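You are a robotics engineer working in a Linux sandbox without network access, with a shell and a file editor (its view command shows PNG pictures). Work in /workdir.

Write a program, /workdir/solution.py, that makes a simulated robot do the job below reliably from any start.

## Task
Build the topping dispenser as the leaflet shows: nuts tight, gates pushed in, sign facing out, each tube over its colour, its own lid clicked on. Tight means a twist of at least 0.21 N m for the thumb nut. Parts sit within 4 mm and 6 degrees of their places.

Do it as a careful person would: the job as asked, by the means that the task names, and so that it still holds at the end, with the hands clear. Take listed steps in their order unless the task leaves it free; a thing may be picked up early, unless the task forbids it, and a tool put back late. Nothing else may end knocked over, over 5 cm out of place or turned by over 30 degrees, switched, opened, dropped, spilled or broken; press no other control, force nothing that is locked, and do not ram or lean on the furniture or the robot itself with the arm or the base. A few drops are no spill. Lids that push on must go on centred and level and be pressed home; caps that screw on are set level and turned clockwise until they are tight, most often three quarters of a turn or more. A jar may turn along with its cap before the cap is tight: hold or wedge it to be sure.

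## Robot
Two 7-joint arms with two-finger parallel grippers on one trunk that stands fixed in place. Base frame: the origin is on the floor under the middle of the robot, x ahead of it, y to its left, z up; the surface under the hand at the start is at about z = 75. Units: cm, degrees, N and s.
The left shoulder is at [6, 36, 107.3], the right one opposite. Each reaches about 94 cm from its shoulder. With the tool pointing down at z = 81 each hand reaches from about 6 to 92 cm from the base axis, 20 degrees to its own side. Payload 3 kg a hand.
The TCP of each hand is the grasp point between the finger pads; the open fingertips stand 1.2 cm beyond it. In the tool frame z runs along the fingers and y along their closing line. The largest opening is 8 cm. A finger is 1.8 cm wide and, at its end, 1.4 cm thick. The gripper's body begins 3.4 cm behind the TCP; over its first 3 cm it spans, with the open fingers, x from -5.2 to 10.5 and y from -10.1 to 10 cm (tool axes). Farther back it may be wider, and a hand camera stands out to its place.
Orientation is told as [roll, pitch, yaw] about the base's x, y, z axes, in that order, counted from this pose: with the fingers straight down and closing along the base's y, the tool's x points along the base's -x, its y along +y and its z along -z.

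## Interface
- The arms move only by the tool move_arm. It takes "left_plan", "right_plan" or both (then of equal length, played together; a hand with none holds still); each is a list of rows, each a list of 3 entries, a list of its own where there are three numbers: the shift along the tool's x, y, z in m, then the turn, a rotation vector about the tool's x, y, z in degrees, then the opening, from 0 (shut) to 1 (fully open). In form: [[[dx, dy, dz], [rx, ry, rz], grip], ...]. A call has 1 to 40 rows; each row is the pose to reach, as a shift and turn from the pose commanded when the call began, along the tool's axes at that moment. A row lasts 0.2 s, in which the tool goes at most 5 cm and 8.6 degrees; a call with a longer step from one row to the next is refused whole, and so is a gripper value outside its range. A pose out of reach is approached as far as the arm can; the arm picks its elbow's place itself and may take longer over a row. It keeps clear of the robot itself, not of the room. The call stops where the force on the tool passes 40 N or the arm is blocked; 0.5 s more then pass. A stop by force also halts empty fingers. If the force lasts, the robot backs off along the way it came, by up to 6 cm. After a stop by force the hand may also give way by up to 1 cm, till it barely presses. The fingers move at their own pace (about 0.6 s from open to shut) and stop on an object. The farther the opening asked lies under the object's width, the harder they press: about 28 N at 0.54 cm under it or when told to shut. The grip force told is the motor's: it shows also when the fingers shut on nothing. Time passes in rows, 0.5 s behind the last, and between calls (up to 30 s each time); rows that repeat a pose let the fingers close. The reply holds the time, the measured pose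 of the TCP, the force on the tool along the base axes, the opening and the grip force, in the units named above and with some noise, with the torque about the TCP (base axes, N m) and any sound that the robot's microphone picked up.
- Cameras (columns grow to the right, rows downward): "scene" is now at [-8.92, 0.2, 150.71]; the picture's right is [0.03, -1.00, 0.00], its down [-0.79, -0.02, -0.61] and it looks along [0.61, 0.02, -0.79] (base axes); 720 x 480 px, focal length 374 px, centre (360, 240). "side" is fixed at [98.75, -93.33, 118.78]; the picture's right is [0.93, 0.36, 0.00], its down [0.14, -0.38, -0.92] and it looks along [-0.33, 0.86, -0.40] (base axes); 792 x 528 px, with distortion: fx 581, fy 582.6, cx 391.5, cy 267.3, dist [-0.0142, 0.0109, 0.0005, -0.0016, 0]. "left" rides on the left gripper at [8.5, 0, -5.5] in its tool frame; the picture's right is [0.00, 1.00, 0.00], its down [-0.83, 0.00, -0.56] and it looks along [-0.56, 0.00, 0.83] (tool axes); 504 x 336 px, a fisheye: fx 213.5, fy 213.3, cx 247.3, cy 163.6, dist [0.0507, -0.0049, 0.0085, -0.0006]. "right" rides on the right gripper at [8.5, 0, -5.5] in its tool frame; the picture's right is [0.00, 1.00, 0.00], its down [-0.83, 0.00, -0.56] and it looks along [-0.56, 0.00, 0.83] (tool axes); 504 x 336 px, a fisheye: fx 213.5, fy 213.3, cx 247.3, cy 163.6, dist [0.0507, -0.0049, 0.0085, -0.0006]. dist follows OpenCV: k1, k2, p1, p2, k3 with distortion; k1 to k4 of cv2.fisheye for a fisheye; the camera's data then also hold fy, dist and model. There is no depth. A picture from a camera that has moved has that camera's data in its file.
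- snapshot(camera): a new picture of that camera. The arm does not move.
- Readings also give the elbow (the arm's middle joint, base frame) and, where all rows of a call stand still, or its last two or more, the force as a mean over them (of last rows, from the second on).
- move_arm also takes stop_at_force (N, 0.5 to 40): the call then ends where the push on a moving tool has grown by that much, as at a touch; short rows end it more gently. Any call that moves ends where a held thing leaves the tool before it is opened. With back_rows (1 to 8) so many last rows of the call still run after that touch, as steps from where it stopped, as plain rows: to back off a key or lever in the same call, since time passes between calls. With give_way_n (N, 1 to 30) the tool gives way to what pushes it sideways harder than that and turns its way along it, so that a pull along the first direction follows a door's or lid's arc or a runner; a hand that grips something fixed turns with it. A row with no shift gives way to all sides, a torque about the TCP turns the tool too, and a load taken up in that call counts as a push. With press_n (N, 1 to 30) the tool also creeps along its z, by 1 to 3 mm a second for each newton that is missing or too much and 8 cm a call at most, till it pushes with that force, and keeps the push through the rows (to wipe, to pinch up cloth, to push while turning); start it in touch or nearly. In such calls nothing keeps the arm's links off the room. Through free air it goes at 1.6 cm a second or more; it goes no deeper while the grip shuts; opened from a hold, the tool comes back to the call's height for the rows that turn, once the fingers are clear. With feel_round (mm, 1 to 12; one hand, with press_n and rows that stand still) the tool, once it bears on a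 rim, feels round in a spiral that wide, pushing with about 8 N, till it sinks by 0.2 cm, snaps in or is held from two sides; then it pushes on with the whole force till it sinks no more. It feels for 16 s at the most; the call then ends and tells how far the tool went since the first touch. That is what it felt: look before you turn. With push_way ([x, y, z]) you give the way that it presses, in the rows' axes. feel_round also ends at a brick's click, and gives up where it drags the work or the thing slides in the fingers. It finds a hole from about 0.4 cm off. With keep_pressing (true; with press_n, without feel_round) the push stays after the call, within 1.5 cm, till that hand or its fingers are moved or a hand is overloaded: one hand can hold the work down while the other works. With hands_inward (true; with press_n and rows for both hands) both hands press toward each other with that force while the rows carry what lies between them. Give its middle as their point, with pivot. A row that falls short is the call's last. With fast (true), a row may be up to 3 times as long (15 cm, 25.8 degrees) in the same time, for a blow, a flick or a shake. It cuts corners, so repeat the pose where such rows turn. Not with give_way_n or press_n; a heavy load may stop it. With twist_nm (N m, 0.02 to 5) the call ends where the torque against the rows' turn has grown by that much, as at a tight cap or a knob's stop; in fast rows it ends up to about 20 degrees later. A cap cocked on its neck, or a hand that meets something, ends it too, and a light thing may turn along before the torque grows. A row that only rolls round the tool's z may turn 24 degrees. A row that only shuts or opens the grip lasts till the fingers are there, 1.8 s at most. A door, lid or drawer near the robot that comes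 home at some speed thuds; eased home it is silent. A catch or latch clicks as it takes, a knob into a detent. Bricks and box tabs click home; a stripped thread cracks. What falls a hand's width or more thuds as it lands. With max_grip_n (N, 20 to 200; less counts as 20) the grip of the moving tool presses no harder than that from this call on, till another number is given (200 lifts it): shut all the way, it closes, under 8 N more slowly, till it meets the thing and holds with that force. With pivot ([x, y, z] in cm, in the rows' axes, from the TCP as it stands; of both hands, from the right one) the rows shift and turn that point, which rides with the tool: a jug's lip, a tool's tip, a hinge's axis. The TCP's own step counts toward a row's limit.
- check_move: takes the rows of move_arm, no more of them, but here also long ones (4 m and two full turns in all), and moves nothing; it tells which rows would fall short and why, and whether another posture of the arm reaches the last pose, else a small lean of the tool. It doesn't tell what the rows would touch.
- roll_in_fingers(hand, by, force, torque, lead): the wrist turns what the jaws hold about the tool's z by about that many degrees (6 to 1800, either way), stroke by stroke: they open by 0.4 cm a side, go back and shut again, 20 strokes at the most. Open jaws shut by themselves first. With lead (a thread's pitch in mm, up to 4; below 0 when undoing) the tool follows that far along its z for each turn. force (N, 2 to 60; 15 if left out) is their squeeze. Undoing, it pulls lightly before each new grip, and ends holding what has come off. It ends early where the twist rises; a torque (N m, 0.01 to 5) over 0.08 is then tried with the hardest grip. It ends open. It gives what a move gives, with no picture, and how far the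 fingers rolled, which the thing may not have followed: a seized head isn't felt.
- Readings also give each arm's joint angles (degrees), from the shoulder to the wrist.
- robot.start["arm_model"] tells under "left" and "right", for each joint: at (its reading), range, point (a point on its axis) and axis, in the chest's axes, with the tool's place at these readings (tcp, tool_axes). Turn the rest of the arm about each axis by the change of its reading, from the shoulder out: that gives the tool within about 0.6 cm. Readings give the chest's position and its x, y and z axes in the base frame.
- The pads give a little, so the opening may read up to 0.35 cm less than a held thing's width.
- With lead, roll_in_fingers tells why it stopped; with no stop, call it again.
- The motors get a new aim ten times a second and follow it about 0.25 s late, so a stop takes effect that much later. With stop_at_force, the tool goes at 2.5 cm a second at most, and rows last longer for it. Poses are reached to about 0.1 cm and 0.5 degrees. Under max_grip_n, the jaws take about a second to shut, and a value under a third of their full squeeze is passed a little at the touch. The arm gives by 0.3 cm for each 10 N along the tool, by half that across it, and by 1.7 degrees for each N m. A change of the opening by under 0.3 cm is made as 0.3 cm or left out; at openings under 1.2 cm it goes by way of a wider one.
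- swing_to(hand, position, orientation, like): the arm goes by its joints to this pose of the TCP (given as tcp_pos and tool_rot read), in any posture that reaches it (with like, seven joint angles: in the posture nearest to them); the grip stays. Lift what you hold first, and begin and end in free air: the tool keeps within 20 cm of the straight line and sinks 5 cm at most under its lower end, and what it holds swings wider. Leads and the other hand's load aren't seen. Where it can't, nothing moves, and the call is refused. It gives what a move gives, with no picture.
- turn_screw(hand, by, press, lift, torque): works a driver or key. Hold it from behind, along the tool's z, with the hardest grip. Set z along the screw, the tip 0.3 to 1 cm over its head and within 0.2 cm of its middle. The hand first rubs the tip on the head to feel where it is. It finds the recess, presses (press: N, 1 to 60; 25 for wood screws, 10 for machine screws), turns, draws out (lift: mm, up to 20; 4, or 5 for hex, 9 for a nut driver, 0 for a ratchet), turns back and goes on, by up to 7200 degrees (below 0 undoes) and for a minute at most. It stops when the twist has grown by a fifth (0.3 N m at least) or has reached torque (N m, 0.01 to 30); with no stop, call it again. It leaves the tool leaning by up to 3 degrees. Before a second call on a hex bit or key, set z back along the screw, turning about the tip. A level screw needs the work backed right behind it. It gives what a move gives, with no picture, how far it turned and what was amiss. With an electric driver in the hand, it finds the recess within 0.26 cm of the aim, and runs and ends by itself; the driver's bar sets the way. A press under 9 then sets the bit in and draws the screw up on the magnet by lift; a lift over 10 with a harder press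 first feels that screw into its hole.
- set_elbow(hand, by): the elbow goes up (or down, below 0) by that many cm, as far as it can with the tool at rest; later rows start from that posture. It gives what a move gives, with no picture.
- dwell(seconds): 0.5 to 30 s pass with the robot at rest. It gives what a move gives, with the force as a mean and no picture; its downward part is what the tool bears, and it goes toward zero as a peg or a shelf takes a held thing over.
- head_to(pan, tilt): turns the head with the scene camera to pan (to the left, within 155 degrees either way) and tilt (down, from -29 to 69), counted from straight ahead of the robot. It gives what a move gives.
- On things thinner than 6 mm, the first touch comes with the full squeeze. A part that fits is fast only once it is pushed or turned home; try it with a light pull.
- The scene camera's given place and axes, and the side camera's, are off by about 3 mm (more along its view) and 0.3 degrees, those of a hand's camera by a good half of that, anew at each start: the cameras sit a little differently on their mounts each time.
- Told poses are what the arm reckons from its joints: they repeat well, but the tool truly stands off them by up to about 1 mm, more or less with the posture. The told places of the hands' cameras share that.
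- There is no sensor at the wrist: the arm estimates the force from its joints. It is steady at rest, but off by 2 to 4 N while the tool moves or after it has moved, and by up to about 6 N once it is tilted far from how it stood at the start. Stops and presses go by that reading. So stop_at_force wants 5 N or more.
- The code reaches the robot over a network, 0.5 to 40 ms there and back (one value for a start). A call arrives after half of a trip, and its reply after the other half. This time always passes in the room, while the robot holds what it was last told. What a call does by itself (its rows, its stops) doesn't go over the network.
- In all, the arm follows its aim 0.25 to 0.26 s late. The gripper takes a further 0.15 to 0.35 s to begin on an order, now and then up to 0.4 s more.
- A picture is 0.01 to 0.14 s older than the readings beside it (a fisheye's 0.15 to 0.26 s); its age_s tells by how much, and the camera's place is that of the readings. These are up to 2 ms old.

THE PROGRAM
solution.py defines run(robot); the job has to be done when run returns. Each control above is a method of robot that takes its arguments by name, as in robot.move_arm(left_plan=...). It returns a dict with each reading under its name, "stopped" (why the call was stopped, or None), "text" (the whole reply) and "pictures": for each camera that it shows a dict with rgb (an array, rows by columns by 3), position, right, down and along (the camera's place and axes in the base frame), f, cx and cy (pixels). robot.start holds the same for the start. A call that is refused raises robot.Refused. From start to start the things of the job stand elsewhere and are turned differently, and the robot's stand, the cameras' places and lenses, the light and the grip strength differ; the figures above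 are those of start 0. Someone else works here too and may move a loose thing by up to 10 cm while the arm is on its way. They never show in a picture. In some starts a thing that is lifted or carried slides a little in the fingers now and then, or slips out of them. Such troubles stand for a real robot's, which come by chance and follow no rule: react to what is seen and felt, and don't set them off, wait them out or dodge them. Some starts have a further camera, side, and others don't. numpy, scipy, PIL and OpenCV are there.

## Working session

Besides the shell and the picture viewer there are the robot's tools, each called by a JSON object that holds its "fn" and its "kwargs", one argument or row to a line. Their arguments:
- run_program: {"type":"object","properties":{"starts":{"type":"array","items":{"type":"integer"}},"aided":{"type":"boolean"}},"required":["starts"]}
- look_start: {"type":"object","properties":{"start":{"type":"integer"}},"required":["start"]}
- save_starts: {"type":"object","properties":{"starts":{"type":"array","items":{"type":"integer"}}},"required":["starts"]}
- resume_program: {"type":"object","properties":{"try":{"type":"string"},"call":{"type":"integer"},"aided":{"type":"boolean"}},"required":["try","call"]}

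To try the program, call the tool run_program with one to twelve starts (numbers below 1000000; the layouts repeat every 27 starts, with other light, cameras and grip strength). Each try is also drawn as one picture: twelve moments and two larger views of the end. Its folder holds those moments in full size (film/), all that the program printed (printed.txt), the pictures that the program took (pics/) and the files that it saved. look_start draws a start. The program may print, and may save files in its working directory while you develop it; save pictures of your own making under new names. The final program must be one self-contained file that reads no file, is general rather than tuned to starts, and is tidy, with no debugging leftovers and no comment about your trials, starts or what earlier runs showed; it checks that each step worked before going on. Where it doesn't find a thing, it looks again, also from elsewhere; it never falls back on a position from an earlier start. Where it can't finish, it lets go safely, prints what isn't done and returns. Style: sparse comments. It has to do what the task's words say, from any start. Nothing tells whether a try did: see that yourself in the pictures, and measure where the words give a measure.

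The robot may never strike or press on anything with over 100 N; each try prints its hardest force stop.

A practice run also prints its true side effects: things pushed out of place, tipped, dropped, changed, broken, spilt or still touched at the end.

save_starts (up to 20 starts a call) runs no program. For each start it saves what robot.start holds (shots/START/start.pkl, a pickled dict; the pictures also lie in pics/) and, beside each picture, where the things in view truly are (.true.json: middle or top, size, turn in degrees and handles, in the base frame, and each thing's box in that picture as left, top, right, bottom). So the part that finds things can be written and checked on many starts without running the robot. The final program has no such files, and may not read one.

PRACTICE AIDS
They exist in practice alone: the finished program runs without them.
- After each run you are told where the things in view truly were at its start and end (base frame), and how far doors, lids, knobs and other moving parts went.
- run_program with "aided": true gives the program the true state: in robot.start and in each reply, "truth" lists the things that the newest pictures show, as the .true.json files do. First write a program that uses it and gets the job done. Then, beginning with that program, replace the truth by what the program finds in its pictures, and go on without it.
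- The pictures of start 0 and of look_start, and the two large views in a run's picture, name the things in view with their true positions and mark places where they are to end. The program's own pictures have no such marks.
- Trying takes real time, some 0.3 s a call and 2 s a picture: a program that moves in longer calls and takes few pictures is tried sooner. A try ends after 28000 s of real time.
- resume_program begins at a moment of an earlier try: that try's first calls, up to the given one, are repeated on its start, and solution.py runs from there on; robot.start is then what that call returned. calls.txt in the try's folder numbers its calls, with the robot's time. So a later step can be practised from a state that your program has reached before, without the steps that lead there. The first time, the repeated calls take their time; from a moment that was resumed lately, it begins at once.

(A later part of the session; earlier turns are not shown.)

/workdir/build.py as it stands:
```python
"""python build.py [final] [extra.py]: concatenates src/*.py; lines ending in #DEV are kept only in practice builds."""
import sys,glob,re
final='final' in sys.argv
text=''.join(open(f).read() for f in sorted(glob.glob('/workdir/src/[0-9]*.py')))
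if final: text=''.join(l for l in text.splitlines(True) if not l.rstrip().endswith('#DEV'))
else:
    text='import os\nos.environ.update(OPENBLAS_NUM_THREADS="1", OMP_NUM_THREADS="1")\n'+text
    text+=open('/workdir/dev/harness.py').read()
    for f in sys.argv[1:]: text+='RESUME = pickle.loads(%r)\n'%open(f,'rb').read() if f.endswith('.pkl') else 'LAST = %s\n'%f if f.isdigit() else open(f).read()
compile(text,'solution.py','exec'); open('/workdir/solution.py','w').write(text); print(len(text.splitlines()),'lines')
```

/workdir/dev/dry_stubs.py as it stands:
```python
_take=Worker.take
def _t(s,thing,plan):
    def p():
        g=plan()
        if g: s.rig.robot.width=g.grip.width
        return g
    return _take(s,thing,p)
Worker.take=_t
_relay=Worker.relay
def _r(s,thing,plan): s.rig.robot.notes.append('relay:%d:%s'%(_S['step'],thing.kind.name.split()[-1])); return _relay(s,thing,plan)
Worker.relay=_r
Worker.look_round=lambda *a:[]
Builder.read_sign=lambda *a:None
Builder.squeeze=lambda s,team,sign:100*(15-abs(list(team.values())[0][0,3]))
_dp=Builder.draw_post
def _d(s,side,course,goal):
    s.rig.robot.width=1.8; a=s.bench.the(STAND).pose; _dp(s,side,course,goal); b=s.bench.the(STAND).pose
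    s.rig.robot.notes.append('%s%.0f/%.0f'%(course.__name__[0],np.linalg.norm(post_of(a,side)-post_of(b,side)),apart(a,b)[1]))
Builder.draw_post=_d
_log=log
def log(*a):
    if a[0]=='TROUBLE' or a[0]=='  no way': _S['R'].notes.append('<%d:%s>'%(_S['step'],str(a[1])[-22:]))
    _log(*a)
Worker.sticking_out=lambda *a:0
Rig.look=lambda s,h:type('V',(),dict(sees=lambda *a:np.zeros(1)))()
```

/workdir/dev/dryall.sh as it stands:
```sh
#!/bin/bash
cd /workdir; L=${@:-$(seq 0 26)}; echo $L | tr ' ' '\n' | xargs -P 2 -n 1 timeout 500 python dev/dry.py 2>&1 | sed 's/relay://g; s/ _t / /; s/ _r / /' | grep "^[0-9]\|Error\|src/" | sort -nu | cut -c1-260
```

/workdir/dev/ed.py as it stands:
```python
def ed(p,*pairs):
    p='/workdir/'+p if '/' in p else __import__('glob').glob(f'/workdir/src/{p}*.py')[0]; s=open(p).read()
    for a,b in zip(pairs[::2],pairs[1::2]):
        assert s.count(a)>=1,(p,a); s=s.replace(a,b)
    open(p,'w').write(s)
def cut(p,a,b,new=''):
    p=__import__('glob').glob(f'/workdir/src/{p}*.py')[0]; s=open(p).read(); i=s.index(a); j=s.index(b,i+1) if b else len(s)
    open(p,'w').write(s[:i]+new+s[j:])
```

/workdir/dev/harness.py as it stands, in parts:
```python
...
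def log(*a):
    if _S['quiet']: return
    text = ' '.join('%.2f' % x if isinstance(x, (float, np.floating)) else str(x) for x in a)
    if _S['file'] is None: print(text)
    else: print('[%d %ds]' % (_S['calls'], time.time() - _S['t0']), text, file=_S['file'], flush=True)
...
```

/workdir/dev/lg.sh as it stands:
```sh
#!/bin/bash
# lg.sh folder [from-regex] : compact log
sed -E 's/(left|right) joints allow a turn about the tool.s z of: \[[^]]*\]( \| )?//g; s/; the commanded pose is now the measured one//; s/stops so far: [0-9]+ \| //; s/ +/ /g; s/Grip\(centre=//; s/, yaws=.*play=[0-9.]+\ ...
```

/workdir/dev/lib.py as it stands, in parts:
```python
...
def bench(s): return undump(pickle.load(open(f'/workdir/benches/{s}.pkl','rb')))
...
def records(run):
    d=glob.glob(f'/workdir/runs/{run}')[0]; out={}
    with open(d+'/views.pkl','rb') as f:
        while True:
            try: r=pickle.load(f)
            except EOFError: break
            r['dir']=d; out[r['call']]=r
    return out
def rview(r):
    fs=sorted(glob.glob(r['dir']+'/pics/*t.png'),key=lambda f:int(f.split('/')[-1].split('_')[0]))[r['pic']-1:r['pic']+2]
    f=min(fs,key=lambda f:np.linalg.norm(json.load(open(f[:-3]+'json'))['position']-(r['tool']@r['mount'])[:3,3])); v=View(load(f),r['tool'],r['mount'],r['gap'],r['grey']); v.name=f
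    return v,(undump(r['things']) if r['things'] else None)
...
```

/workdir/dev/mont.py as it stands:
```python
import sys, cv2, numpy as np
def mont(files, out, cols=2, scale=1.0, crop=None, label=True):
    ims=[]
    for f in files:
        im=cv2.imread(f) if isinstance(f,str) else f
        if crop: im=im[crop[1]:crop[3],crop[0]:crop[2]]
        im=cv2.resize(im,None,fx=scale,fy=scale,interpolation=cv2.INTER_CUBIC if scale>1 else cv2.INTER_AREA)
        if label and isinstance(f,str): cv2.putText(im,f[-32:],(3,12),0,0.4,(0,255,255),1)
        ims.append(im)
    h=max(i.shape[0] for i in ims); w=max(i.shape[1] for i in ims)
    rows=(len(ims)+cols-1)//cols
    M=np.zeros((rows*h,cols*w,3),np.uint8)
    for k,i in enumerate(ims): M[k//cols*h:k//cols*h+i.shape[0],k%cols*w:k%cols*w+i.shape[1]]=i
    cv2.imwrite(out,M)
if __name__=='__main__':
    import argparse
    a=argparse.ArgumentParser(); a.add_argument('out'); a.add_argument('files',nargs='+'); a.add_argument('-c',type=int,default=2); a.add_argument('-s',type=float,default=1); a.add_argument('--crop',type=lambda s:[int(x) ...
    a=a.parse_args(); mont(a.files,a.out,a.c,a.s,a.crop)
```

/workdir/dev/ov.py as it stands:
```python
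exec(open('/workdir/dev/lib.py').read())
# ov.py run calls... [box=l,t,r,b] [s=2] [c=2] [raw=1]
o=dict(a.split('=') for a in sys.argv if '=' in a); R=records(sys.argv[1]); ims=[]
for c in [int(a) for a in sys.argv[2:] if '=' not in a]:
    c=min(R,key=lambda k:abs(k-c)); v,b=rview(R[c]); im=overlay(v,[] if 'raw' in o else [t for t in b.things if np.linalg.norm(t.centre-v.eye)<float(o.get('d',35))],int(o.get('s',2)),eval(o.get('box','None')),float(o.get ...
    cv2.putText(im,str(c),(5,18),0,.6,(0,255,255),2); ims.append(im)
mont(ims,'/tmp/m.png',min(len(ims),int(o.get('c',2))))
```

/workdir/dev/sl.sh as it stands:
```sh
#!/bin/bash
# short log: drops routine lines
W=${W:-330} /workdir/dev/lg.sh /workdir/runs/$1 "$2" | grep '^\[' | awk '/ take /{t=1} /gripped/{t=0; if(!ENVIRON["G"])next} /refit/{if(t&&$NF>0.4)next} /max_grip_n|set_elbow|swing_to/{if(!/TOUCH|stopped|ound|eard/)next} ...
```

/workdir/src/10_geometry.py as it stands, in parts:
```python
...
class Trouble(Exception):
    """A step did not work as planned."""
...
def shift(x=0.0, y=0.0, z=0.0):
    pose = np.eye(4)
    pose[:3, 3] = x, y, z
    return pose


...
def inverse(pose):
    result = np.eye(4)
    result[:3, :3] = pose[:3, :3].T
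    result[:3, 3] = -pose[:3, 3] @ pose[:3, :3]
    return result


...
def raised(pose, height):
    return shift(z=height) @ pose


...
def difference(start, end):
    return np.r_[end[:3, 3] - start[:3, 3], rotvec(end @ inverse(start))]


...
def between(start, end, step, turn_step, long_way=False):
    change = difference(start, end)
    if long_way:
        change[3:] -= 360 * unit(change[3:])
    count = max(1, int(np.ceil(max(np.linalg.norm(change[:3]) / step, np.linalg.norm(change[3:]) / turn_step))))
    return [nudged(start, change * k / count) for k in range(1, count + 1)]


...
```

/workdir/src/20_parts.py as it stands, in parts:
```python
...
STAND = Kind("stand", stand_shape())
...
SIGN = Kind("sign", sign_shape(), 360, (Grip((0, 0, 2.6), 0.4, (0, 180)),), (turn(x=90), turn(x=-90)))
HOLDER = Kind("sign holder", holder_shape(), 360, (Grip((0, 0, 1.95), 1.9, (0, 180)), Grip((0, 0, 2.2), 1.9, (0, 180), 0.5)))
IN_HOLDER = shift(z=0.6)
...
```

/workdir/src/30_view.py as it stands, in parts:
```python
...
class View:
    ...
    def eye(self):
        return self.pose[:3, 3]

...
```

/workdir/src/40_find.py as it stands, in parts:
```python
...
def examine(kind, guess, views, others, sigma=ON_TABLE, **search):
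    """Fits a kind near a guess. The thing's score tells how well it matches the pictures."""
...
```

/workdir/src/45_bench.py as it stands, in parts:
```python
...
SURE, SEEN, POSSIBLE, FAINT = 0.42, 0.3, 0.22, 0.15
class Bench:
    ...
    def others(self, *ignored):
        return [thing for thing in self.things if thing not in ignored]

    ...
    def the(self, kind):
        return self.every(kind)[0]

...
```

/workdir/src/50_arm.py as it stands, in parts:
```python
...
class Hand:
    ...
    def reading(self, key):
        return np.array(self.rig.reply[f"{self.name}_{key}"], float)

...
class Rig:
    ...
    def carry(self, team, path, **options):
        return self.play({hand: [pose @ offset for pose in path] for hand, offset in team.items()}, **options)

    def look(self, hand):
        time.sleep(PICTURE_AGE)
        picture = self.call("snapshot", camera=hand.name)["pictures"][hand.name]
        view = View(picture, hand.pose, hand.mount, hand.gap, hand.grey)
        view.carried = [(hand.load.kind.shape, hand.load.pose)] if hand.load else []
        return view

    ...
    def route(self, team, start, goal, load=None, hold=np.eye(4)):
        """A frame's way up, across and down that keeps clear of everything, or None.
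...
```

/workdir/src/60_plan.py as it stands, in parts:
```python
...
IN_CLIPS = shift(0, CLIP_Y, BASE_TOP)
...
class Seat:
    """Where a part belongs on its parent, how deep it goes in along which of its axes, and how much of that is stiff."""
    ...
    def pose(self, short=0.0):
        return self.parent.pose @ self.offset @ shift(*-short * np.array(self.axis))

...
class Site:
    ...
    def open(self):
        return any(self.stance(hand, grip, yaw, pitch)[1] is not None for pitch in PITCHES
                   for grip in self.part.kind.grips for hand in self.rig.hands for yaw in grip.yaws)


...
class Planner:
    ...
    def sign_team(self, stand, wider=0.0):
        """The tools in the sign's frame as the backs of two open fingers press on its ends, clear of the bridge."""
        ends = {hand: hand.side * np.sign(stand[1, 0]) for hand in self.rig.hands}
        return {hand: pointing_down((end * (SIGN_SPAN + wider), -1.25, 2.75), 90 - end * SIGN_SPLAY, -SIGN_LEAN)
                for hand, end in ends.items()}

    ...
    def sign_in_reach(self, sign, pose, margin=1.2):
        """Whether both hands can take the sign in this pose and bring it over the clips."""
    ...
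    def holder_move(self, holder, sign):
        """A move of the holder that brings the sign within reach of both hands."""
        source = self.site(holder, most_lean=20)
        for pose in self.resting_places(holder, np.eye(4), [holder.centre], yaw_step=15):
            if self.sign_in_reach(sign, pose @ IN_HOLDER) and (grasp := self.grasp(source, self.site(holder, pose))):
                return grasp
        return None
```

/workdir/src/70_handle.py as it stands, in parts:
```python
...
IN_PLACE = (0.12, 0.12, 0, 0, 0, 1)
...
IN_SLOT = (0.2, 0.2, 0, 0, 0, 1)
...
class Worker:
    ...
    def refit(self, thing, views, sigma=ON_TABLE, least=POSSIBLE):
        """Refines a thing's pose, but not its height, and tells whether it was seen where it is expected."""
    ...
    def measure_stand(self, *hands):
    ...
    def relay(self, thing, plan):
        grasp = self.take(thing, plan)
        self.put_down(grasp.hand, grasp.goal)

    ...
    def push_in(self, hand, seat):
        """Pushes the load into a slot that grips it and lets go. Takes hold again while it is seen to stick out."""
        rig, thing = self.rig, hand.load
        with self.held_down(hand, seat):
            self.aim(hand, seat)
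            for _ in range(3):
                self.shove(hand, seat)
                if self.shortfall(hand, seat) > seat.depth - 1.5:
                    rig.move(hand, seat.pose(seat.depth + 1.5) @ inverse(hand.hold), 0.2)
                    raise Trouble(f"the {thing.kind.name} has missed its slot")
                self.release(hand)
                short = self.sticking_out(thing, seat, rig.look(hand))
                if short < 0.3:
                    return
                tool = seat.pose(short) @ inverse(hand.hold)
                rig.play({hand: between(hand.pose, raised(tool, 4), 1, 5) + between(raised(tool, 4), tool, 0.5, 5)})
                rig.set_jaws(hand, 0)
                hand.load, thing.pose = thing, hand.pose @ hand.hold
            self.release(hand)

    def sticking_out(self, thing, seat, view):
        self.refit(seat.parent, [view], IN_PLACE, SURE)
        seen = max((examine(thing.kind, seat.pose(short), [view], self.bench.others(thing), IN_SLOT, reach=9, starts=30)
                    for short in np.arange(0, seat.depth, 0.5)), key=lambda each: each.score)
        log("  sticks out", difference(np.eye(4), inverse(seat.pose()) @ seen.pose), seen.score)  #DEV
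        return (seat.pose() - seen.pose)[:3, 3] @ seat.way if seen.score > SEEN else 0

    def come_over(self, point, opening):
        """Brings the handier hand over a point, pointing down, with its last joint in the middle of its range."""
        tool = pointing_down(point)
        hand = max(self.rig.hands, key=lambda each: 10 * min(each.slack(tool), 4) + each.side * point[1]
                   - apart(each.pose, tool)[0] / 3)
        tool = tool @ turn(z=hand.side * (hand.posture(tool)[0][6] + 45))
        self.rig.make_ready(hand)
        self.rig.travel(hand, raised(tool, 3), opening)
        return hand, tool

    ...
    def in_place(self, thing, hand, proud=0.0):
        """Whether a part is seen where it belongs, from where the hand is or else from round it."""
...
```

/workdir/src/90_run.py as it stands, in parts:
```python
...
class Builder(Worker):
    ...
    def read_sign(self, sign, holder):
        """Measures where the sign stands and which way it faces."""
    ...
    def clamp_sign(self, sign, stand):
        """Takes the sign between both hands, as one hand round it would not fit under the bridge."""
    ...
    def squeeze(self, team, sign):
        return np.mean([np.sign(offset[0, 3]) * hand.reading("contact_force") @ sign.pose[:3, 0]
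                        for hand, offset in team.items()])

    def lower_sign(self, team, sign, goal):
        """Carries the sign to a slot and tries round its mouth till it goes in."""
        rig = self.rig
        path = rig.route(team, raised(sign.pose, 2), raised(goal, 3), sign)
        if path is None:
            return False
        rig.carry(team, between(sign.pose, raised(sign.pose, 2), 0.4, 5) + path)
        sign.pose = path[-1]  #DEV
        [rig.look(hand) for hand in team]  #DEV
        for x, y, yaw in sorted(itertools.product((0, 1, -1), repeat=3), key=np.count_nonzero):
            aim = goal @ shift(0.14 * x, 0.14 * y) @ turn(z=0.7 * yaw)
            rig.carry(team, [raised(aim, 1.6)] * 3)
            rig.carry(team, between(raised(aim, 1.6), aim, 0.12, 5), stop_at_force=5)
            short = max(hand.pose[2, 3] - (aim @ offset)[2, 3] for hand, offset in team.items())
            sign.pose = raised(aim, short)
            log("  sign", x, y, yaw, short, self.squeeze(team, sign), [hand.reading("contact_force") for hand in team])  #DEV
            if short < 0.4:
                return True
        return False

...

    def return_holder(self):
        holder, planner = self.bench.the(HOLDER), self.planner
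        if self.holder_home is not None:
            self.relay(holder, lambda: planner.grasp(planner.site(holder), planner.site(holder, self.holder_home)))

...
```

```bash
cd /workdir && cut -c1-260 runs/033_start20/log.txt | tail -22; grep -n "sign \|squeeze" runs/030_start20/log.txt | cut -c1-200 | head -14
```

```text
[377 2s] start [ 0.04 -0.03  1.58] [ 0.1 13.2  1.2] [0.02 0.1  1.61] [ -0.7 -10.6   2.8] [('g sign', [66.5, 5.6, 79.5], 1, [78.2, 80.8])]
[380 6s] 1.45 [0.04 0.01 1.45] [-0.5 14.4 -0.5] [-0.05 -0.07  1.45] [ -0.2 -11.1   2.2] [('g sign', [66.6, 5.6, 79.4], 1, [78.1, 80.7])]
[383 10s] 1.30 [-0.04 -0.06  1.31] [-0.5 10.5 -1.3] [0.07 0.01 1.29] [-0.7 -9.2  2.4] [('g sign', [66.5, 5.6, 79.3], 1, [78.0, 80.6])]
[386 17s] 1.15 [0.01 0.07 1.19] [ 0.5 12.1 -0.1] [-0.04  0.01  1.18] [-1.  -8.8  2.5] [('g sign', [66.5, 5.6, 79.1], 1, [77.8, 80.4])]
[389 27s] 1.00 [0.03 0.01 0.96] [-1.6 14.5 -0.2] [-0.05  0.04  0.98] [ -1.3 -11.4   2.3] [('g sign', [66.5, 5.6, 78.9], 1, [77.6, 80.2])]
[392 37s] 0.85 [-0.07 -0.01  0.84] [-1.6 13.8 -0.6] [0.01 0.   0.86] [ -0.8 -10.3   2.4] [('g sign', [66.5, 5.6, 78.8], 0, [77.5, 80.1])]
[395 47s] 0.70 [ 0.06 -0.01  0.69] [-2.2 12.9 -1.1] [0.03 0.   0.67] [ -1.8 -10.6   1.5] [('g sign', [66.5, 5.6, 78.6], 0, [77.3, 79.9])]
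[398 57s] 0.55 [0.01 0.01 0.52] [-1.3 14.1 -0.3] [ 0.01 -0.01  0.56] [ -2.3 -10.7   1.7] [('g sign', [66.5, 5.6, 78.5], 0, [77.2, 79.8])]
[401 67s] 0.40 [ 0.02 -0.01  0.41] [-0.4 13.5  2.5] [-0.   -0.03  0.38] [ -2.5 -10.9   1.9] [('g sign', [66.5, 5.6, 78.3], 0, [77.0, 79.6])]
[404 78s] 0.25 [ 0.   -0.02  0.25] [-1.1 13.5  0.4] [-0.11  0.03  0.28] [ -0.6 -10.7   2. ] [('g sign', [66.5, 5.6, 78.2], 0, [76.8, 79.5])]
[407 88s] 0.10 [0.03 0.01 0.09] [ 1.3 14.2  2. ] [ 0.07 -0.02  0.1 ] [ -3.9 -11.7   1.8] [('g sign', [66.5, 5.6, 78.0], 0, [76.7, 79.4])]
[410 94s] -0.05 [-0.09 -0.01 -0.03] [ 0.7 12.7 -1.1] [ 0.02 -0.01 -0.06] [ -1.8 -10.3   1.3] [('g sign', [66.5, 5.6, 77.9], 0, [76.6, 79.2])]
[413 105s] -0.20 [-0.08 -0.01 -0.05] [-2.8 13.1  2.8] [ 0.03  0.02 -0.07] [ -1.4 -11.3   2.1] [('g sign', [66.5, 5.6, 77.9], 0, [76.6, 79.2])]
[416 116s] open [ 0.38  0.04 -0.19] [ 0.5 -2.9  2.2] [-0.4   0.11 -0.14] [0.1 4.  2.8] [('g sign', [66.4, 5.6, 77.9], 0, [76.6, 79.2])]
[416 116s] end; cpu 1.43
249:[463 886s]   refit sign holder (63.85 -22.38 75.00|-70.2 t0.0) [-0.03 -0.01  0.    0.    0.   -0.22] 0.50
251:[463 890s]  take sign holder (63.85 -22.38 75.00|109.8 t0.0) right Grip(centre=(0, 0, 2.2), width=1.9, yaws=(0, 180), cost=0.5, play=1.6) lean 15 2.81
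253:[466 895s]   refit sign holder (63.78 -22.36 75.00|109.4 t0.0) [-0.07  0.02  0.    0.    0.   -0.47] 0.41
254:[468 897s]   refit sign holder (63.81 -22.36 75.00|110.0 t0.0) [0.03 0.   0.   0.   0.   0.62] 0.48
264:[489 925s]   refit sign holder (39.31 -30.71 75.00|74.8 t0.0) [-0.06  0.02  0.    0.    0.   -0.22] 0.43
266:[494 937s]   refit sign (39.29 -30.71 75.60|74.9 t0.0) [ 0. -0.  0.  0.  0.  0.] 0.34
273:[521 985s]   refit sign holder (39.30 -30.69 75.00|74.7 t0.0) [-0.01  0.02  0.    0.    0.   -0.12] 0.44
275:[526 997s]   refit sign (39.28 -30.69 75.60|74.8 t0.0) [ 0. -0.  0.  0.  0.  0.] 0.39
277:[528 999s]   squeeze 0.50 0.20 [8.01, 8.01]
278:[529 1000s]   squeeze 0.20 -0.21 [7.99, 7.99]
279:[530 1001s]   squeeze 0 2.45 [7.96, 7.96]
280:[531 1003s]   squeeze -0.10 7.05 [7.89, 7.91]
282:[537 1040s]   sign 0 0 0 1.33 4.73 [array([-0.1,  4.3,  0.5]), array([-1.5, -5.1,  1.1])]
284:[539 1049s]   sign 0 0 1 1.32 3.70 [array([1.4, 3.1, 0.9]), array([-1.7, -4.2,  1.8])]
```

```bash
cd /workdir && cat > /tmp/s1.py <<'E'
exec(open('/workdir/dev/lib.py').read())
R=records('033_start20'); cs=sorted(R); print(cs)
for i in (0,6,12,20,22,26):
    vs=[rview(R[c])[0] for c in cs[i:i+2]]; b=rview(R[cs[i]])[1]
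    st=b.the(STAND); sign=b.the(SIGN); goal=st.pose@IN_CLIPS
    h=np.mean([v.tool[2,3] for v in vs])-goal[2,3]-2.75
    print(cs[i],'h %.2f'%h)
    for dz in (-1.2,-.6,-.3,0,.3,.6,1.2):
        e=examine(SIGN,raised(goal,h+dz),vs,b.others(sign),(0.05,0.05,0,0,0,.3),reach=6,starts=20)
        print('   ',dz,difference(raised(goal,h+dz),e.pose),'%.2f'%e.score)
    sign.pose=raised(goal,h)
    e=examine(STAND,st.pose,vs,b.others(st),IN_PLACE,reach=15,starts=100); print('  stand',difference(st.pose,e.pose),e.score)
E
python /tmp/s1.py; python dev/ov.py 033_start20 376 377 409 410 s=1 c=2
```

```text
[376, 377, 379, 380, 382, 383, 385, 386, 388, 389, 391, 392, 394, 395, 397, 398, 400, 401, 403, 404, 406, 407, 409, 410, 412, 413, 415, 416]
376 h 1.59
    -1.2 [-0.   -0.04  0.    0.    0.    0.03] 0.21
    -0.6 [-0.24  0.03  0.    0.    0.    0.04] 0.37
    -0.3 [ 0.27 -0.    0.    0.    0.   -0.01] 0.33
    0 [-0.08 -0.01  0.    0.    0.   -0.39] 0.56
    0.3 [ 0.02 -0.01  0.    0.    0.   -0.  ] 0.21
    0.6 [ 0.02 -0.02  0.    0.    0.    0.  ] 0.17
    1.2 [ 0.02 -0.    0.    0.    0.   -0.22] 0.21
  stand [ 0.01  0.    0.    0.    0.   -0.01] 0.5446327518102345
385 h 1.19
    -1.2 [-0.08 -0.    0.    0.    0.    0.02] 0.15
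    -0.6 [-0.17  0.01  0.    0.    0.    0.18] 0.34
    -0.3 [ 0.24  0.    0.    0.    0.   -0.2 ] 0.24
    0 [-0.07 -0.02  0.    0.    0.   -0.09] 0.56
    0.3 [ 0.14 -0.01  0.    0.    0.   -0.03] 0.17
    0.6 [ 0.   -0.01  0.    0.    0.   -0.02] 0.19
    1.2 [ 0.01 -0.    0.    0.    0.    0.04] 0.21
  stand [-0.08 -0.01  0.    0.    0.   -0.03] 0.541950945934913
394 h 0.68
    -1.2 [-0.08  0.01  0.    0.    0.    0.07] 0.21
    -0.6 [-0.1   0.    0.    0.    0.    0.01] 0.29
    -0.3 [-0.28  0.02  0.    0.    0.   -0.  ] 0.17
    0 [-0.06  0.01  0.    0.    0.    0.13] 0.58
    0.3 [ 0.08 -0.02  0.    0.    0.   -0.11] 0.16
    0.6 [0.06 0.01 0.   0.   0.   0.02] 0.20
    1.2 [ 0.03 -0.    0.    0.    0.    0.1 ] 0.17
  stand [-0.09  0.03  0.    0.    0.    0.  ] 0.576270609954777
406 h 0.09
    -1.2 [-0.08  0.    0.    0.    0.   -0.  ] 0.22
    -0.6 [-0.06  0.    0.    0.    0.    0.09] 0.28
    -0.3 [ 0.01 -0.    0.    0.    0.    0.06] 0.11
    0 [-0.08  0.    0.    0.    0.   -0.08] 0.62
    0.3 [0.16 0.01 0.   0.   0.   0.19] 0.16
    0.6 [-0.02  0.    0.    0.    0.    0.02] 0.19
    1.2 [ 0.04 -0.    0.    0.    0.   -0.08] 0.17
  stand [-0.01 -0.    0.    0.    0.    0.07] 0.5759907728894893
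409 h -0.04
    -1.2 [-0.07  0.    0.    0.    0.   -0.01] 0.15
    -0.6 [-0.01  0.    0.    0.    0.   -0.01] 0.19
    -0.3 [ 0.03 -0.    0.    0.    0.    0.01] 0.14
    0 [-0.17  0.01  0.    0.    0.    0.12] 0.60
    0.3 [ 0.3   0.01  0.    0.    0.   -0.04] 0.27
    0.6 [-0.01  0.    0.    0.    0.    0.01] 0.18
    1.2 [-0.03  0.    0.    0.    0.    0.16] 0.17
  stand [ 0.01 -0.01  0.    0.    0.    0.07] 0.5807321803182283
415 h -0.16
    -1.2 [ 0.15 -0.01  0.    0.    0.    0.01] 0.11
    -0.6 [ 0.01 -0.    0.    0.    0.   -0.01] 0.19
    -0.3 [ 0.02 -0.    0.    0.    0.   -0.07] 0.32
    0 [-0.02  0.    0.    0.    0.    0.01] 0.42
    0.3 [ 0.19 -0.01  0.    0.    0.   -0.05] 0.52
    0.6 [ 0.02 -0.    0.    0.    0.    0.02] 0.20
    1.2 [-0.12  0.01  0.    0.    0.    0.02] 0.19
  stand [-0.03 -0.02  0.    0.    0.    0.01] 0.5678480023148678
```

```bash
cd /workdir && cat > /tmp/e.py <<'E'
exec(open('/workdir/dev/ed.py').read())
cut('90','    def lower_sign','    def return_holder','''    def lower_sign(self, team, sign, seat):
        """Carries the sign to a slot and tries round its mouth till it goes in."""
        rig = self.rig
        path = rig.route(team, raised(sign.pose, 2), seat.pose(3), sign)
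        if path is None:
            return False
        rig.carry(team, between(sign.pose, raised(sign.pose, 2), 0.4, 5) + path)
        sign.parent = None
        for x, y in sorted(itertools.product((0, 0.12, -0.12), repeat=2), key=np.count_nonzero):
            held = sign.pose = seat.pose(1.8)
            rig.carry(team, [held] * 4)
            views = [rig.look(hand) for hand in team]
            for thing in (seat.parent, sign):
                self.refit(thing, views, IN_PLACE, SEEN)
            aim = seat.pose() @ shift(x, y) @ inverse(sign.pose) @ held
            rig.carry(team, [raised(aim, 1.6)] * 3)
            rig.carry(team, between(raised(aim, 1.6), raised(aim, 0.15), 0.12, 5), stop_at_force=7)
            short = max(hand.pose[2, 3] - (aim @ offset)[2, 3] for hand, offset in team.items())
            sign.pose = raised(aim, short)
            log("  sign", x, y, short, self.squeeze(team, sign), [hand.reading("contact_force") for hand in team])  #DEV
            if short < 0.6 and self.sticking_out(sign, seat, [rig.look(hand) for hand in team]) < 0.9:
                sign.parent = seat.parent
                return True
        return False

    def fit_sign(self):
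        rig, planner = self.rig, self.planner
        sign, holder, stand = map(self.bench.the, (SIGN, HOLDER, STAND))
        self.measure_stand(*rig.hands)
        self.read_sign(sign, holder)
        if not planner.sign_in_reach(sign, sign.pose, 0.4):
            self.holder_home = holder.pose if self.holder_home is None else self.holder_home
            self.relay(holder, lambda: planner.holder_move(holder, sign))
            self.read_sign(sign, holder)
        team = self.clamp_sign(sign, stand)
        for seat in (Seat(stand, IN_CLIPS, 1.2), Seat(holder, IN_HOLDER, 1.0)):
            if self.lower_sign(team, sign, seat):
                break
        wide = planner.sign_team(stand.pose, 1)
        for _ in range(2):
            rig.carry(wide, [sign.pose] * 2)
        rig.carry(wide, between(sign.pose, sign.pose @ shift(0, -0.5, 5), 0.7, 5))
        sign.pose = seat.pose()
        if sign.parent is not stand or not any(self.in_place(sign, hand) for hand in team):
            raise Trouble("the sign isn't in its clips")

''')
cut('70','    def sticking_out','    def come_over','''    def sticking_out(self, thing, seat, views):
        self.refit(seat.parent, views, IN_PLACE, SURE)
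        seen = max((examine(thing.kind, seat.pose(short), views, self.bench.others(thing), IN_SLOT, reach=9, starts=30)
                    for short in np.linspace(0, seat.depth, 11)), key=lambda each: each.score)
        log("  sticks out", difference(np.eye(4), inverse(seat.pose()) @ seen.pose), seen.score)  #DEV
        return (seat.pose() - seen.pose)[:3, 3] @ seat.way if seen.score > SEEN else 0

''')
ed('70','self.sticking_out(thing, seat, rig.look(hand))','self.sticking_out(thing, seat, [rig.look(hand)])')
E
python /tmp/e.py && python build.py && (nohup dev/dryall.sh > /tmp/dry1.txt 2>&1 &)
```

```text
2338 lines
```

```bash
cd /workdir && pkill -f dryall; pkill -f xargs; pkill -f dev/dry.py; sed -i 's/timeout 500/timeout 1500/' dev/dryall.sh && (nohup dev/dryall.sh > /tmp/dry1.txt 2>&1 &) ; sleep 1; ps aux | grep dry.py | head -3
```

```text
agent    15531  0.0  0.0   3528  2404 ?        S    13:24   0:00 xargs -P 2 -n 1 timeout 1500 python dev/dry.py
agent    15536  0.0  0.0   7696  3212 ?        S    13:24   0:00 timeout 1500 python dev/dry.py 0
agent    15537  0.0  0.0   7696  3272 ?        S    13:24   0:00 timeout 1500 python dev/dry.py 1
```

{"fn": "run_program", "kwargs": {
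  "starts": [35,31]
}}

```text
start 35: the program ran to its end; ended at 457 s after 253 calls; force stops 0; side effects: none; picture: runs/034_start35/film.png
truly, at the start (base frame, cm): dispenser stand middle [63.2, 6.8, 80.9], turned 91.0 degrees; crumb tray middle [86.3, -23.5, 75.8], turned -89.0 degrees; dispenser bridge middle [49.7, 7.7, 75.8], turned 87.0 degrees; topping sign middle [59.6, -21.3, 76.9], turned 62.0 degrees; topping cup middle [46.6, -40.7, 76.6], turned 25.0 degrees; valve body middle [33.5, 47.0, 77.7], turned 122.0 degrees; slide gate middle [86.5, 3.3, 76.3], turned -117.0 degrees; chocolate chip tube middle [72.1, 41.7, 79.6], turned -63.0 degrees; topping cup middle [76.8, -2.0, 76.6], turned -151.0 degrees; valve body middle [82.9, 54.5, 77.7], turned -89.0 degrees; slide gate middle [81.0, 19.1, 76.3], turned 103.0 degrees; sprinkle tube middle [53.6, 33.3, 80.3], turned 89.0 degrees; topping cup middle [33.8, -13.4, 76.6], turned 115.0 degrees; valve body middle [44.8, 42.5, 77.7], turned 157.0 degrees; slide gate middle [86.6, 34.5, 76.3], turned 148.0 degrees; pistachio tube middle [70.0, 52.1, 79.6], turned 166.0 degrees
truly, at the end (base frame, cm): dispenser stand middle [63.2, 6.8, 80.9], turned 91.0 degrees; crumb tray middle [62.6, 6.8, 77.4], turned -89.0 degrees; dispenser bridge middle [80.9, 8.2, 76.3], turned 92.0 degrees; topping sign middle [59.6, -21.3, 76.9], turned 62.0 degrees; topping cup middle [62.7, -0.7, 78.6], turned 73.0 degrees; valve body middle [33.5, 47.0, 77.7], turned 122.0 degrees; slide gate middle [88.6, 3.3, 76.3], turned -118.0 degrees; chocolate chip tube middle [72.1, 41.7, 79.6], turned -63.0 degrees; topping cup middle [62.5, 6.9, 78.6], turned -150.0 degrees; valve body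 middle [82.9, 54.5, 77.7], turned -89.0 degrees; slide gate middle [82.2, 19.5, 76.3], turned 90.0 degrees; sprinkle tube middle [53.6, 33.3, 80.3], turned 89.0 degrees; topping cup middle [62.3, 14.3, 78.6], turned 57.0 degrees; valve body middle [44.8, 42.5, 77.7], turned 157.0 degrees; slide gate middle [86.6, 34.5, 76.3], turned 148.0 degrees; pistachio tube middle [70.0, 52.1, 79.6], turned 166.0 degrees
Stopped, because the bridge can't be found. Not done: bridge, thumb nut, tightening it, thumb nut, tightening it, valve body, valve body, valve body, slide gate, slide gate, slide gate, tube, tube, tube, brown lid, clicking it on, pink lid, clicking it on, green lid, clicking it on, sign, putting the sign's holder back.

start 31: the program ran to its end; ended at 1757 s after 789 calls; force stops 1, the hardest at 40 N; side effects: none; picture: runs/034_start31/film.png
truly, at the start (base frame, cm): dispenser stand middle [67.5, -17.6, 80.9], turned -97.0 degrees; crumb tray middle [53.1, 24.1, 75.8], turned 11.0 degrees; dispenser bridge middle [80.7, -17.8, 75.8], turned -92.0 degrees; topping sign middle [68.5, 9.9, 76.9], turned -94.0 degrees; topping cup middle [70.3, 26.9, 76.6], turned -10.0 degrees; valve body middle [70.3, -39.3, 78.3], turned -92.0 degrees; slide gate middle [46.3, -20.0, 76.3], turned 97.0 degrees; chocolate chip tube middle [63.4, -66.2, 79.6], turned 19.0 degrees; topping cup middle [42.8, 0.6, 76.6], turned -96.0 degrees; valve body middle [74.7, -70.0, 77.7], turned 34.0 degrees; slide gate middle [39.5, -24.4, 76.3], turned -6.0 degrees; sprinkle tube middle [78.3, -39.5, 80.3], turned -92.0 degrees; topping cup middle [76.4, 19.0, 76.6], turned 176.0 degrees; valve body middle [39.9, -40.7, 77.7], turned 21.0 degrees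; slide gate middle [44.2, -32.6, 76.3], turned 4.0 degrees; pistachio tube middle [90.6, -57.5, 79.6], turned -17.0 degrees
truly, at the end (base frame, cm): dispenser stand middle [50.7, 9.9, 80.9], turned 120.0 degrees; crumb tray middle [50.1, 9.5, 77.4], turned -60.0 degrees; dispenser bridge middle [50.0, 9.5, 85.2], turned -60.0 degrees; topping sign middle [68.9, 9.9, 76.9], turned -91.0 degrees; topping cup middle [53.9, 2.8, 78.6], turned 155.0 degrees; valve body middle [50.1, 9.5, 86.1], turned 119.0 degrees; slide gate middle [50.7, 9.8, 87.4], turned 119.0 degrees; chocolate chip tube middle [53.9, 2.9, 92.1], turned 124.0 degrees; topping cup middle [46.4, 16.0, 78.6], turned -66.0 degrees; valve body middle [46.3, 16.2, 86.1], turned 119.0 degrees; slide gate middle [46.9, 16.5, 87.4], turned 119.0 degrees; sprinkle tube middle [78.2, -39.4, 80.3], turned -92.0 degrees; topping cup middle [50.2, 9.4, 78.6], turned -170.0 degrees; valve body middle [53.8, 2.9, 86.1], turned 121.0 degrees; slide gate middle [54.4, 3.3, 87.4], turned 121.0 degrees; pistachio tube middle [90.6, -57.5, 79.6], turned -17.0 degrees
Stopped, because there is no way to take the tube. Not done: tube, tube, brown lid, clicking it on, pink lid, clicking it on, green lid, clicking it on, sign, putting the sign's holder back.
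```

```bash
cd /workdir; cat /tmp/dry1.txt; ps aux | grep -c dry.py
```

```text
0 ok calls 539 rows 3784 98s 1:bridge 1:lid t8/17 s26/55 9:nut 14:gate <19:True> 26:holder 27:holder !8:bridge-1.6 !10:bridge-1.6 !12:bridge-0.6 !16:valve body-0.6
1 FAIL 15 slide gate: a move wouldn't be safe for the arm [recover put_down move play] calls 310 rows 1993 126s 1:bridge t17/7 s16/34 5:cup 13:body <13:True> <13:True> 14:gate <15:d can't hold the stand> <15:'t be safe for the arm> <15:'t be safe for the arm> 
2 FAIL 14 slide gate: there is no way to take the slide gate [fit install relay take] calls 239 rows 1547 80s 1:bridge t4/8 s5/10 13:body 14:gate <14:to take the slide gate> 14:gate <14:to take the slide gate> 14:gate <14:to take the slide gate> !8:bridge-1.6 
3 ok calls 509 rows 3613 117s t5/1 s16/33 14:gate 16:gate 26:holder 27:holder !8:bridge-1.6 !10:bridge-1.6 !14:valve body-0.6 !15:valve body-0.4 !26:green lid-0.2
4 ok calls 648 rows 4485 121s 1:tray 1:gate 1:nut 1:gate 1:gate 1:cup t13/26 s56/169 9:nut <15:d can't hold the stand> 19:tube 20:lid 24:lid 26:holder 27:holder !8:bridge-1.6 !10:bridge-1.6 !11:bridge-0.4 !26:brown lid-0.3
5 FAIL 19 tube: there is no way to take the tube [fit install relay take] calls 472 rows 2965 128s 1:cup 1:body 1:gate 1:nut t11/11 s35/78 9:tube 13:body 14:gate 19:tube 19:tube <19:True> <19:True> <19:True> <19:o way to take the tube> 19:tube <19:o way to tak
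6 ok calls 511 rows 3580 91s t6/12 s0/0 14:gate <20:True> <20:True> <20:True> <20: to take the brown lid> 20:lid <22:True> 26:holder 27:holder !8:bridge-1.6 !10:bridge-1.6 !11:bridge-0.4 !13:bridge-0.4 !14:valve body-0.1 !26:green lid-0.3
7 FAIL 24 green lid: there is no way to take the green lid [fit install relay take] calls 542 rows 3630 101s 1:tray 1:nut 1:cup 1:nut 1:gate t7/13 s56/165 13:body <15:d can't hold the stand> 16:gate 24:lid <24: to take the green lid> 24:lid <24: to take the gr
8 ok calls 495 rows 3363 84s 9:tube 14:gate <15:True> 26:holder 27:holder !8:bridge-1.6 !10:bridge-1.6 !14:valve body-0.6 !15:valve body-0.4 !16:valve body-0.1 !26:green lid-0.1 !26:brown lid-0.1
9 FAIL 26 sign: there is no way to take the sign holder [fit_sign relay take] calls 536 rows 3533 554s 1:tray 1:nut 1:cup t2/4 s55/154 9:nut 13:body <15:d can't hold the stand> 26:holder <26:o take the sign holder> 26:holder <26:o take the sign holder> 26:hold
10 ok calls 496 rows 3457 97s 14:gate <14:True> <15:True> 16:tube <20:True> <24:False> 26:holder 27:holder !8:bridge-1.6 !10:bridge-1.6 !15:valve body-0.4 !26:green lid-0.3
11 FAIL 16 slide gate: there is no way to take the slide gate [fit install relay take] calls 308 rows 1903 151s 1:bridge t2/4 s3/6 14:gate <14:True> <14:True> <15:True> 16:gate <16:True> <16:True> <16:True> <16:to take the slide gate> 16:gate <16:to take the s
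12 FAIL 27 putting the sign's holder back: there is no way to take the sign holder [return_holder relay take] calls 514 rows 3558 109s t4/1 s0/0 13:body 13:body 14:gate 16:gate 26:holder 27:holder <27:True> <27:True> <27:True> <27:o take the sign holder> 27:ho
13 FAIL 7 thumb nut: there is no way to take the thumb nut [fit install relay take] calls 163 rows 940 240s 1:bridge 1:lid 1:lid 1:nut t3/2 s36/80 7:nut <7: to take the thumb nut> 7:nut <7: to take the thumb nut> 7:nut <7: to take the thumb nut> 
14 ok calls 566 rows 3752 91s 1:lid 1:nut t9/1 s30/66 9:tube 9:body 14:gate 16:gate <24:True> <24:True> 26:holder 27:holder !8:bridge-1.6 !10:bridge-1.6 !13:bridge-0.6 !14:bridge-0.7 !14:valve body-0.4 !16:valve body-0.6 !26:green lid-0.2 !26:brown lid-0.3
15 ok calls 565 rows 3821 120s 1:lid 1:cup 1:nut t9/3 s24/50 14:gate <14:True> 16:tube 16:gate 26:holder 27:holder !8:bridge-1.6 !10:bridge-1.6 !14:valve body-0.1 !15:valve body-0.1 !16:valve body-0.1 !26:green lid-0.1 !26:brown lid-0.3
16 ok calls 526 rows 3547 104s <5:True> <5:t hand has no free way> 13:body 14:gate 16:gate 26:holder 27:holder !8:bridge-1.6 !10:bridge-1.6 !14:valve body-0.1 !26:green lid-0.1 !26:brown lid-0.1
17 ok calls 549 rows 3948 83s 1:gate 1:cup 1:cup t32/60 s38/84 16:gate 26:holder 27:holder !8:bridge-1.6 !10:bridge-1.6 !16:valve body-0.1
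18 ok calls 498 rows 3514 123s t3/4 s23/49 14:gate 26:holder 27:holder !8:bridge-1.6 !10:bridge-1.6 !14:valve body-0.1 !16:valve body-0.4 !26:green lid-0.3 !26:brown lid-0.1
19 ok calls 496 rows 3481 108s t4/8 s1/3 14:gate <20:False> 26:holder 27:holder !8:bridge-1.6 !10:bridge-1.6 !14:valve body-0.1 !26:green lid-0.3 !26:brown lid-0.1
20 FAIL 14 slide gate: there is no way to take the slide gate [fit install relay take] calls 192 rows 1178 176s 14:gate <14:to take the slide gate> 14:gate <14:to take the slide gate> 14:gate <14:to take the slide gate> !8:bridge-1.6 !10:bridge-1.6
21 FAIL 4 cup: there is no way to take the cup [fit install relay take] calls 73 rows 448 78s 1:nut t3/3 s3/6 <4:True> <4:True> <4:True> <4:no way to take the cup> 4:cup <4:True> <4:True> <4:False> <4:no way to take the cup> 4:cup <4:no way to take the cup> 
22 ok calls 522 rows 3594 84s 1:bridge 1:gate 1:gate t24/48 s28/61 26:holder 27:holder !8:bridge-1.6 !10:bridge-1.6 !12:bridge-0.4 !14:valve body-0.6 !26:green lid-0.2 !26:brown lid-0.1
23 FAIL 26 sign: there is no way to take the sign holder [fit_sign relay take] calls 550 rows 3620 826s 1:tray 1:nut 1:nut 1:cup t1/2 s54/153 5:cup <15:d can't hold the stand> 16:gate 26:holder <26:o take the sign holder> 26:holder <26:o take the sign holder> 
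24 ok calls 513 rows 3599 117s 1:tray t3/5 s23/48 <5:True> 14:gate 26:holder 27:holder !8:bridge-1.6 !10:bridge-1.6 !12:bridge-0.4 !13:bridge-0.4 !14:valve body-0.4 !16:valve body-0.4 !26:green lid-0.1 !26:brown lid-0.3
25 FAIL 14 slide gate: there is no way to take the slide gate [fit install relay take] calls 258 rows 1699 70s 1:bridge 1:cup 1:body t18/36 s42/96 <14:True> <14:True> <14:True> <14:to take the slide gate> 14:gate <14:to take the slide gate> 14:gate <14:to take
26 FAIL 16 slide gate: the left hand has no free way [fit install take make_ready park travel] calls 282 rows 1661 75s 14:gate <16:t hand has no free way> <16:t hand has no free way> <16:t hand has no free way> !8:bridge-1.6 !10:bridge-1.6 !14:valve body-0.1
1
```

```bash
cd /workdir && W=250 dev/sl.sh 034_start35 | tail -60
```

```text
[34] refit slide gate (80.85 18.95 75.00|103.6) [.11 .07 0 0 0 .17] .51
[34] refit cup (76.78 -2.08 75.00|0.0) [.42 .06 0 0 0 .01] .56
[34] refit tube (72.05 41.53 75.00|0.0) [ .03 -.03 0 0 0 .01] .51
[34] refit slide gate (86.50 3.13 75.00|-117.4) [ .13 .05 0 0 0 -.12] .52
[34] refit slide gate (86.33 34.29 75.00|148.6) [-.03 -.01 0 0 0 -.33] .53
[34] refit thumb nut (69.33 58.69 75.00|0.0) [.03 .02 0 0 0 0 ] .63
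[34] refit tube (53.53 33.19 75.65|0.0) [ .05 -.03 0 0 0 0 ] .50
[34] mount [-.03 -.01 .01 -.19 .19 .07] 9
[34] mount [-.03 0 .04 -.07 .09 .01] 9
[34] STEP 1 stand
[34] STEP 2 crumb tray
[34] take crumb tray (86.15 -23.57 75.00|90.9) right (0, 3.6, 2.15) lean 0 3.49
[48] hold [ .03 0 ] .51 gap .28
[50] hold [ 0 -.] .51 gap .28
[56] {'saf': 7} right [58.92, 6.71, 78.75] F [-1.8, -1.8, 2.3] gap .28 TOUCH
[56] short .02
[59] seated [ .05 .02 -.03 .22 .16 .04] .62
[59] STEP 3 cup
[59] take cup (46.49 -40.82 75.00|0.0) right (0, 0, 3.25) lean 10 1.28
[73] hold [ .02 -.02] .47 gap 4.84
[73] refit crumb tray (62.44 6.81 76.60|92.1) [-.07 .04 0 0 0 .65] .57
[75] hold [-.01 -.01] .48 gap 4.84
[75] refit crumb tray (62.41 6.77 76.60|92.6) [-.04 -.03 0 0 0 .58] .54
[78] short .01
[81] seated [ .03 .12 -.03 1.45 -.39 0 ] .66
[81] STEP 4 cup
[81] take cup (76.52 -2.10 75.00|0.0) right (0, 0, 2.95) lean 0 1.17
[97] hold [ .16 -.01] .42 SLID [-.01 .02 .14 0 -.18 0 ] .46 SLID [ .05 .02 -.02 -.29 -1.55 0 ] .41 gap 4.87
[97] refit crumb tray (62.60 6.82 76.60|91.4) [ .19 .04 0 0 0 -1.24] .58
[99] hold [-.01 0 ] .54 gap 4.87
[99] refit crumb tray (62.61 6.84 76.60|91.3) [ .01 .02 0 0 0 -.12] .56
[102] short -.13
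[105] seated [-.1 -.11 .06 -.96 -.06 0 ] .65
[105] STEP 5 cup
[105] take cup (33.73 -13.52 75.00|0.0) left (0, 0, 3.25) lean 20 6.58
[121] {} left [33.89, -13.4, 87.39] F [-1.0, -1.6, .9] gap 1.15 stopped in row 3 (left hand): the held thing left the tool
[121] TROUBLE the cup has slipped
[133] refit stand (63.20 6.86 75.00|91.5) [-.01 .07 0 0 0 .06] .46
[142] found again cup [('(34.50 -13.35 75.00|0.0)', np.float64(0.64))]
[142] take cup (34.50 -13.35 75.00|0.0) left (0, 0, 3.25) lean 20 7.36
[146] refit brown lid (42.18 -16.42 75.00|-.0) [ .02 .05 0 0 0 -.01] .27
[148] refit brown lid (42.14 -16.48 75.00|0.0) [-.02 -.02 0 0 0 .04] .38
[157] hold [ .18 0 ] .17 SLID [ .15 .01 .24 0 2.83 0 ] .38 SLID [-.2 0 .51 -.09 1.13 .01] .48 gap 4.79
[157] refit crumb tray (62.62 6.87 76.60|91.4) [ .02 -.04 0 0 0 .07] .60
[159] hold [ .01 0 ] .62 gap 4.79
[159] refit crumb tray (62.63 6.87 76.60|91.4) [ .01 0 0 0 0 -.04] .58
[162] short -.08
[165] seated [-.08 -.08 -.05 .33 -.61 0 ] .62
[165] STEP 6 bridge
[165] take bridge (49.75 7.68 75.00|86.6) left (0, 0, 2.6) lean 10 3.58
[178] settle .08 .06
[181] {} left [62.46, 6.89, 96.85] F [-3.0, -1.2, -.8] gap 4.65 stopped in row 9 (left hand): the held thing left the tool
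[181] TROUBLE the bridge has slipped
[190] refit stand (63.23 6.82 75.00|91.5) [ .02 -.03 0 0 0 .03] .46
[217] found again bridge []
[217] TROUBLE the bridge can't be found
[224] refit stand (63.19 6.82 75.00|91.5) [-.03 0 0 0 0 .02] .44
[251] found again bridge []
[251] TROUBLE the bridge can't be found
[253] end; cpu 62.49
```

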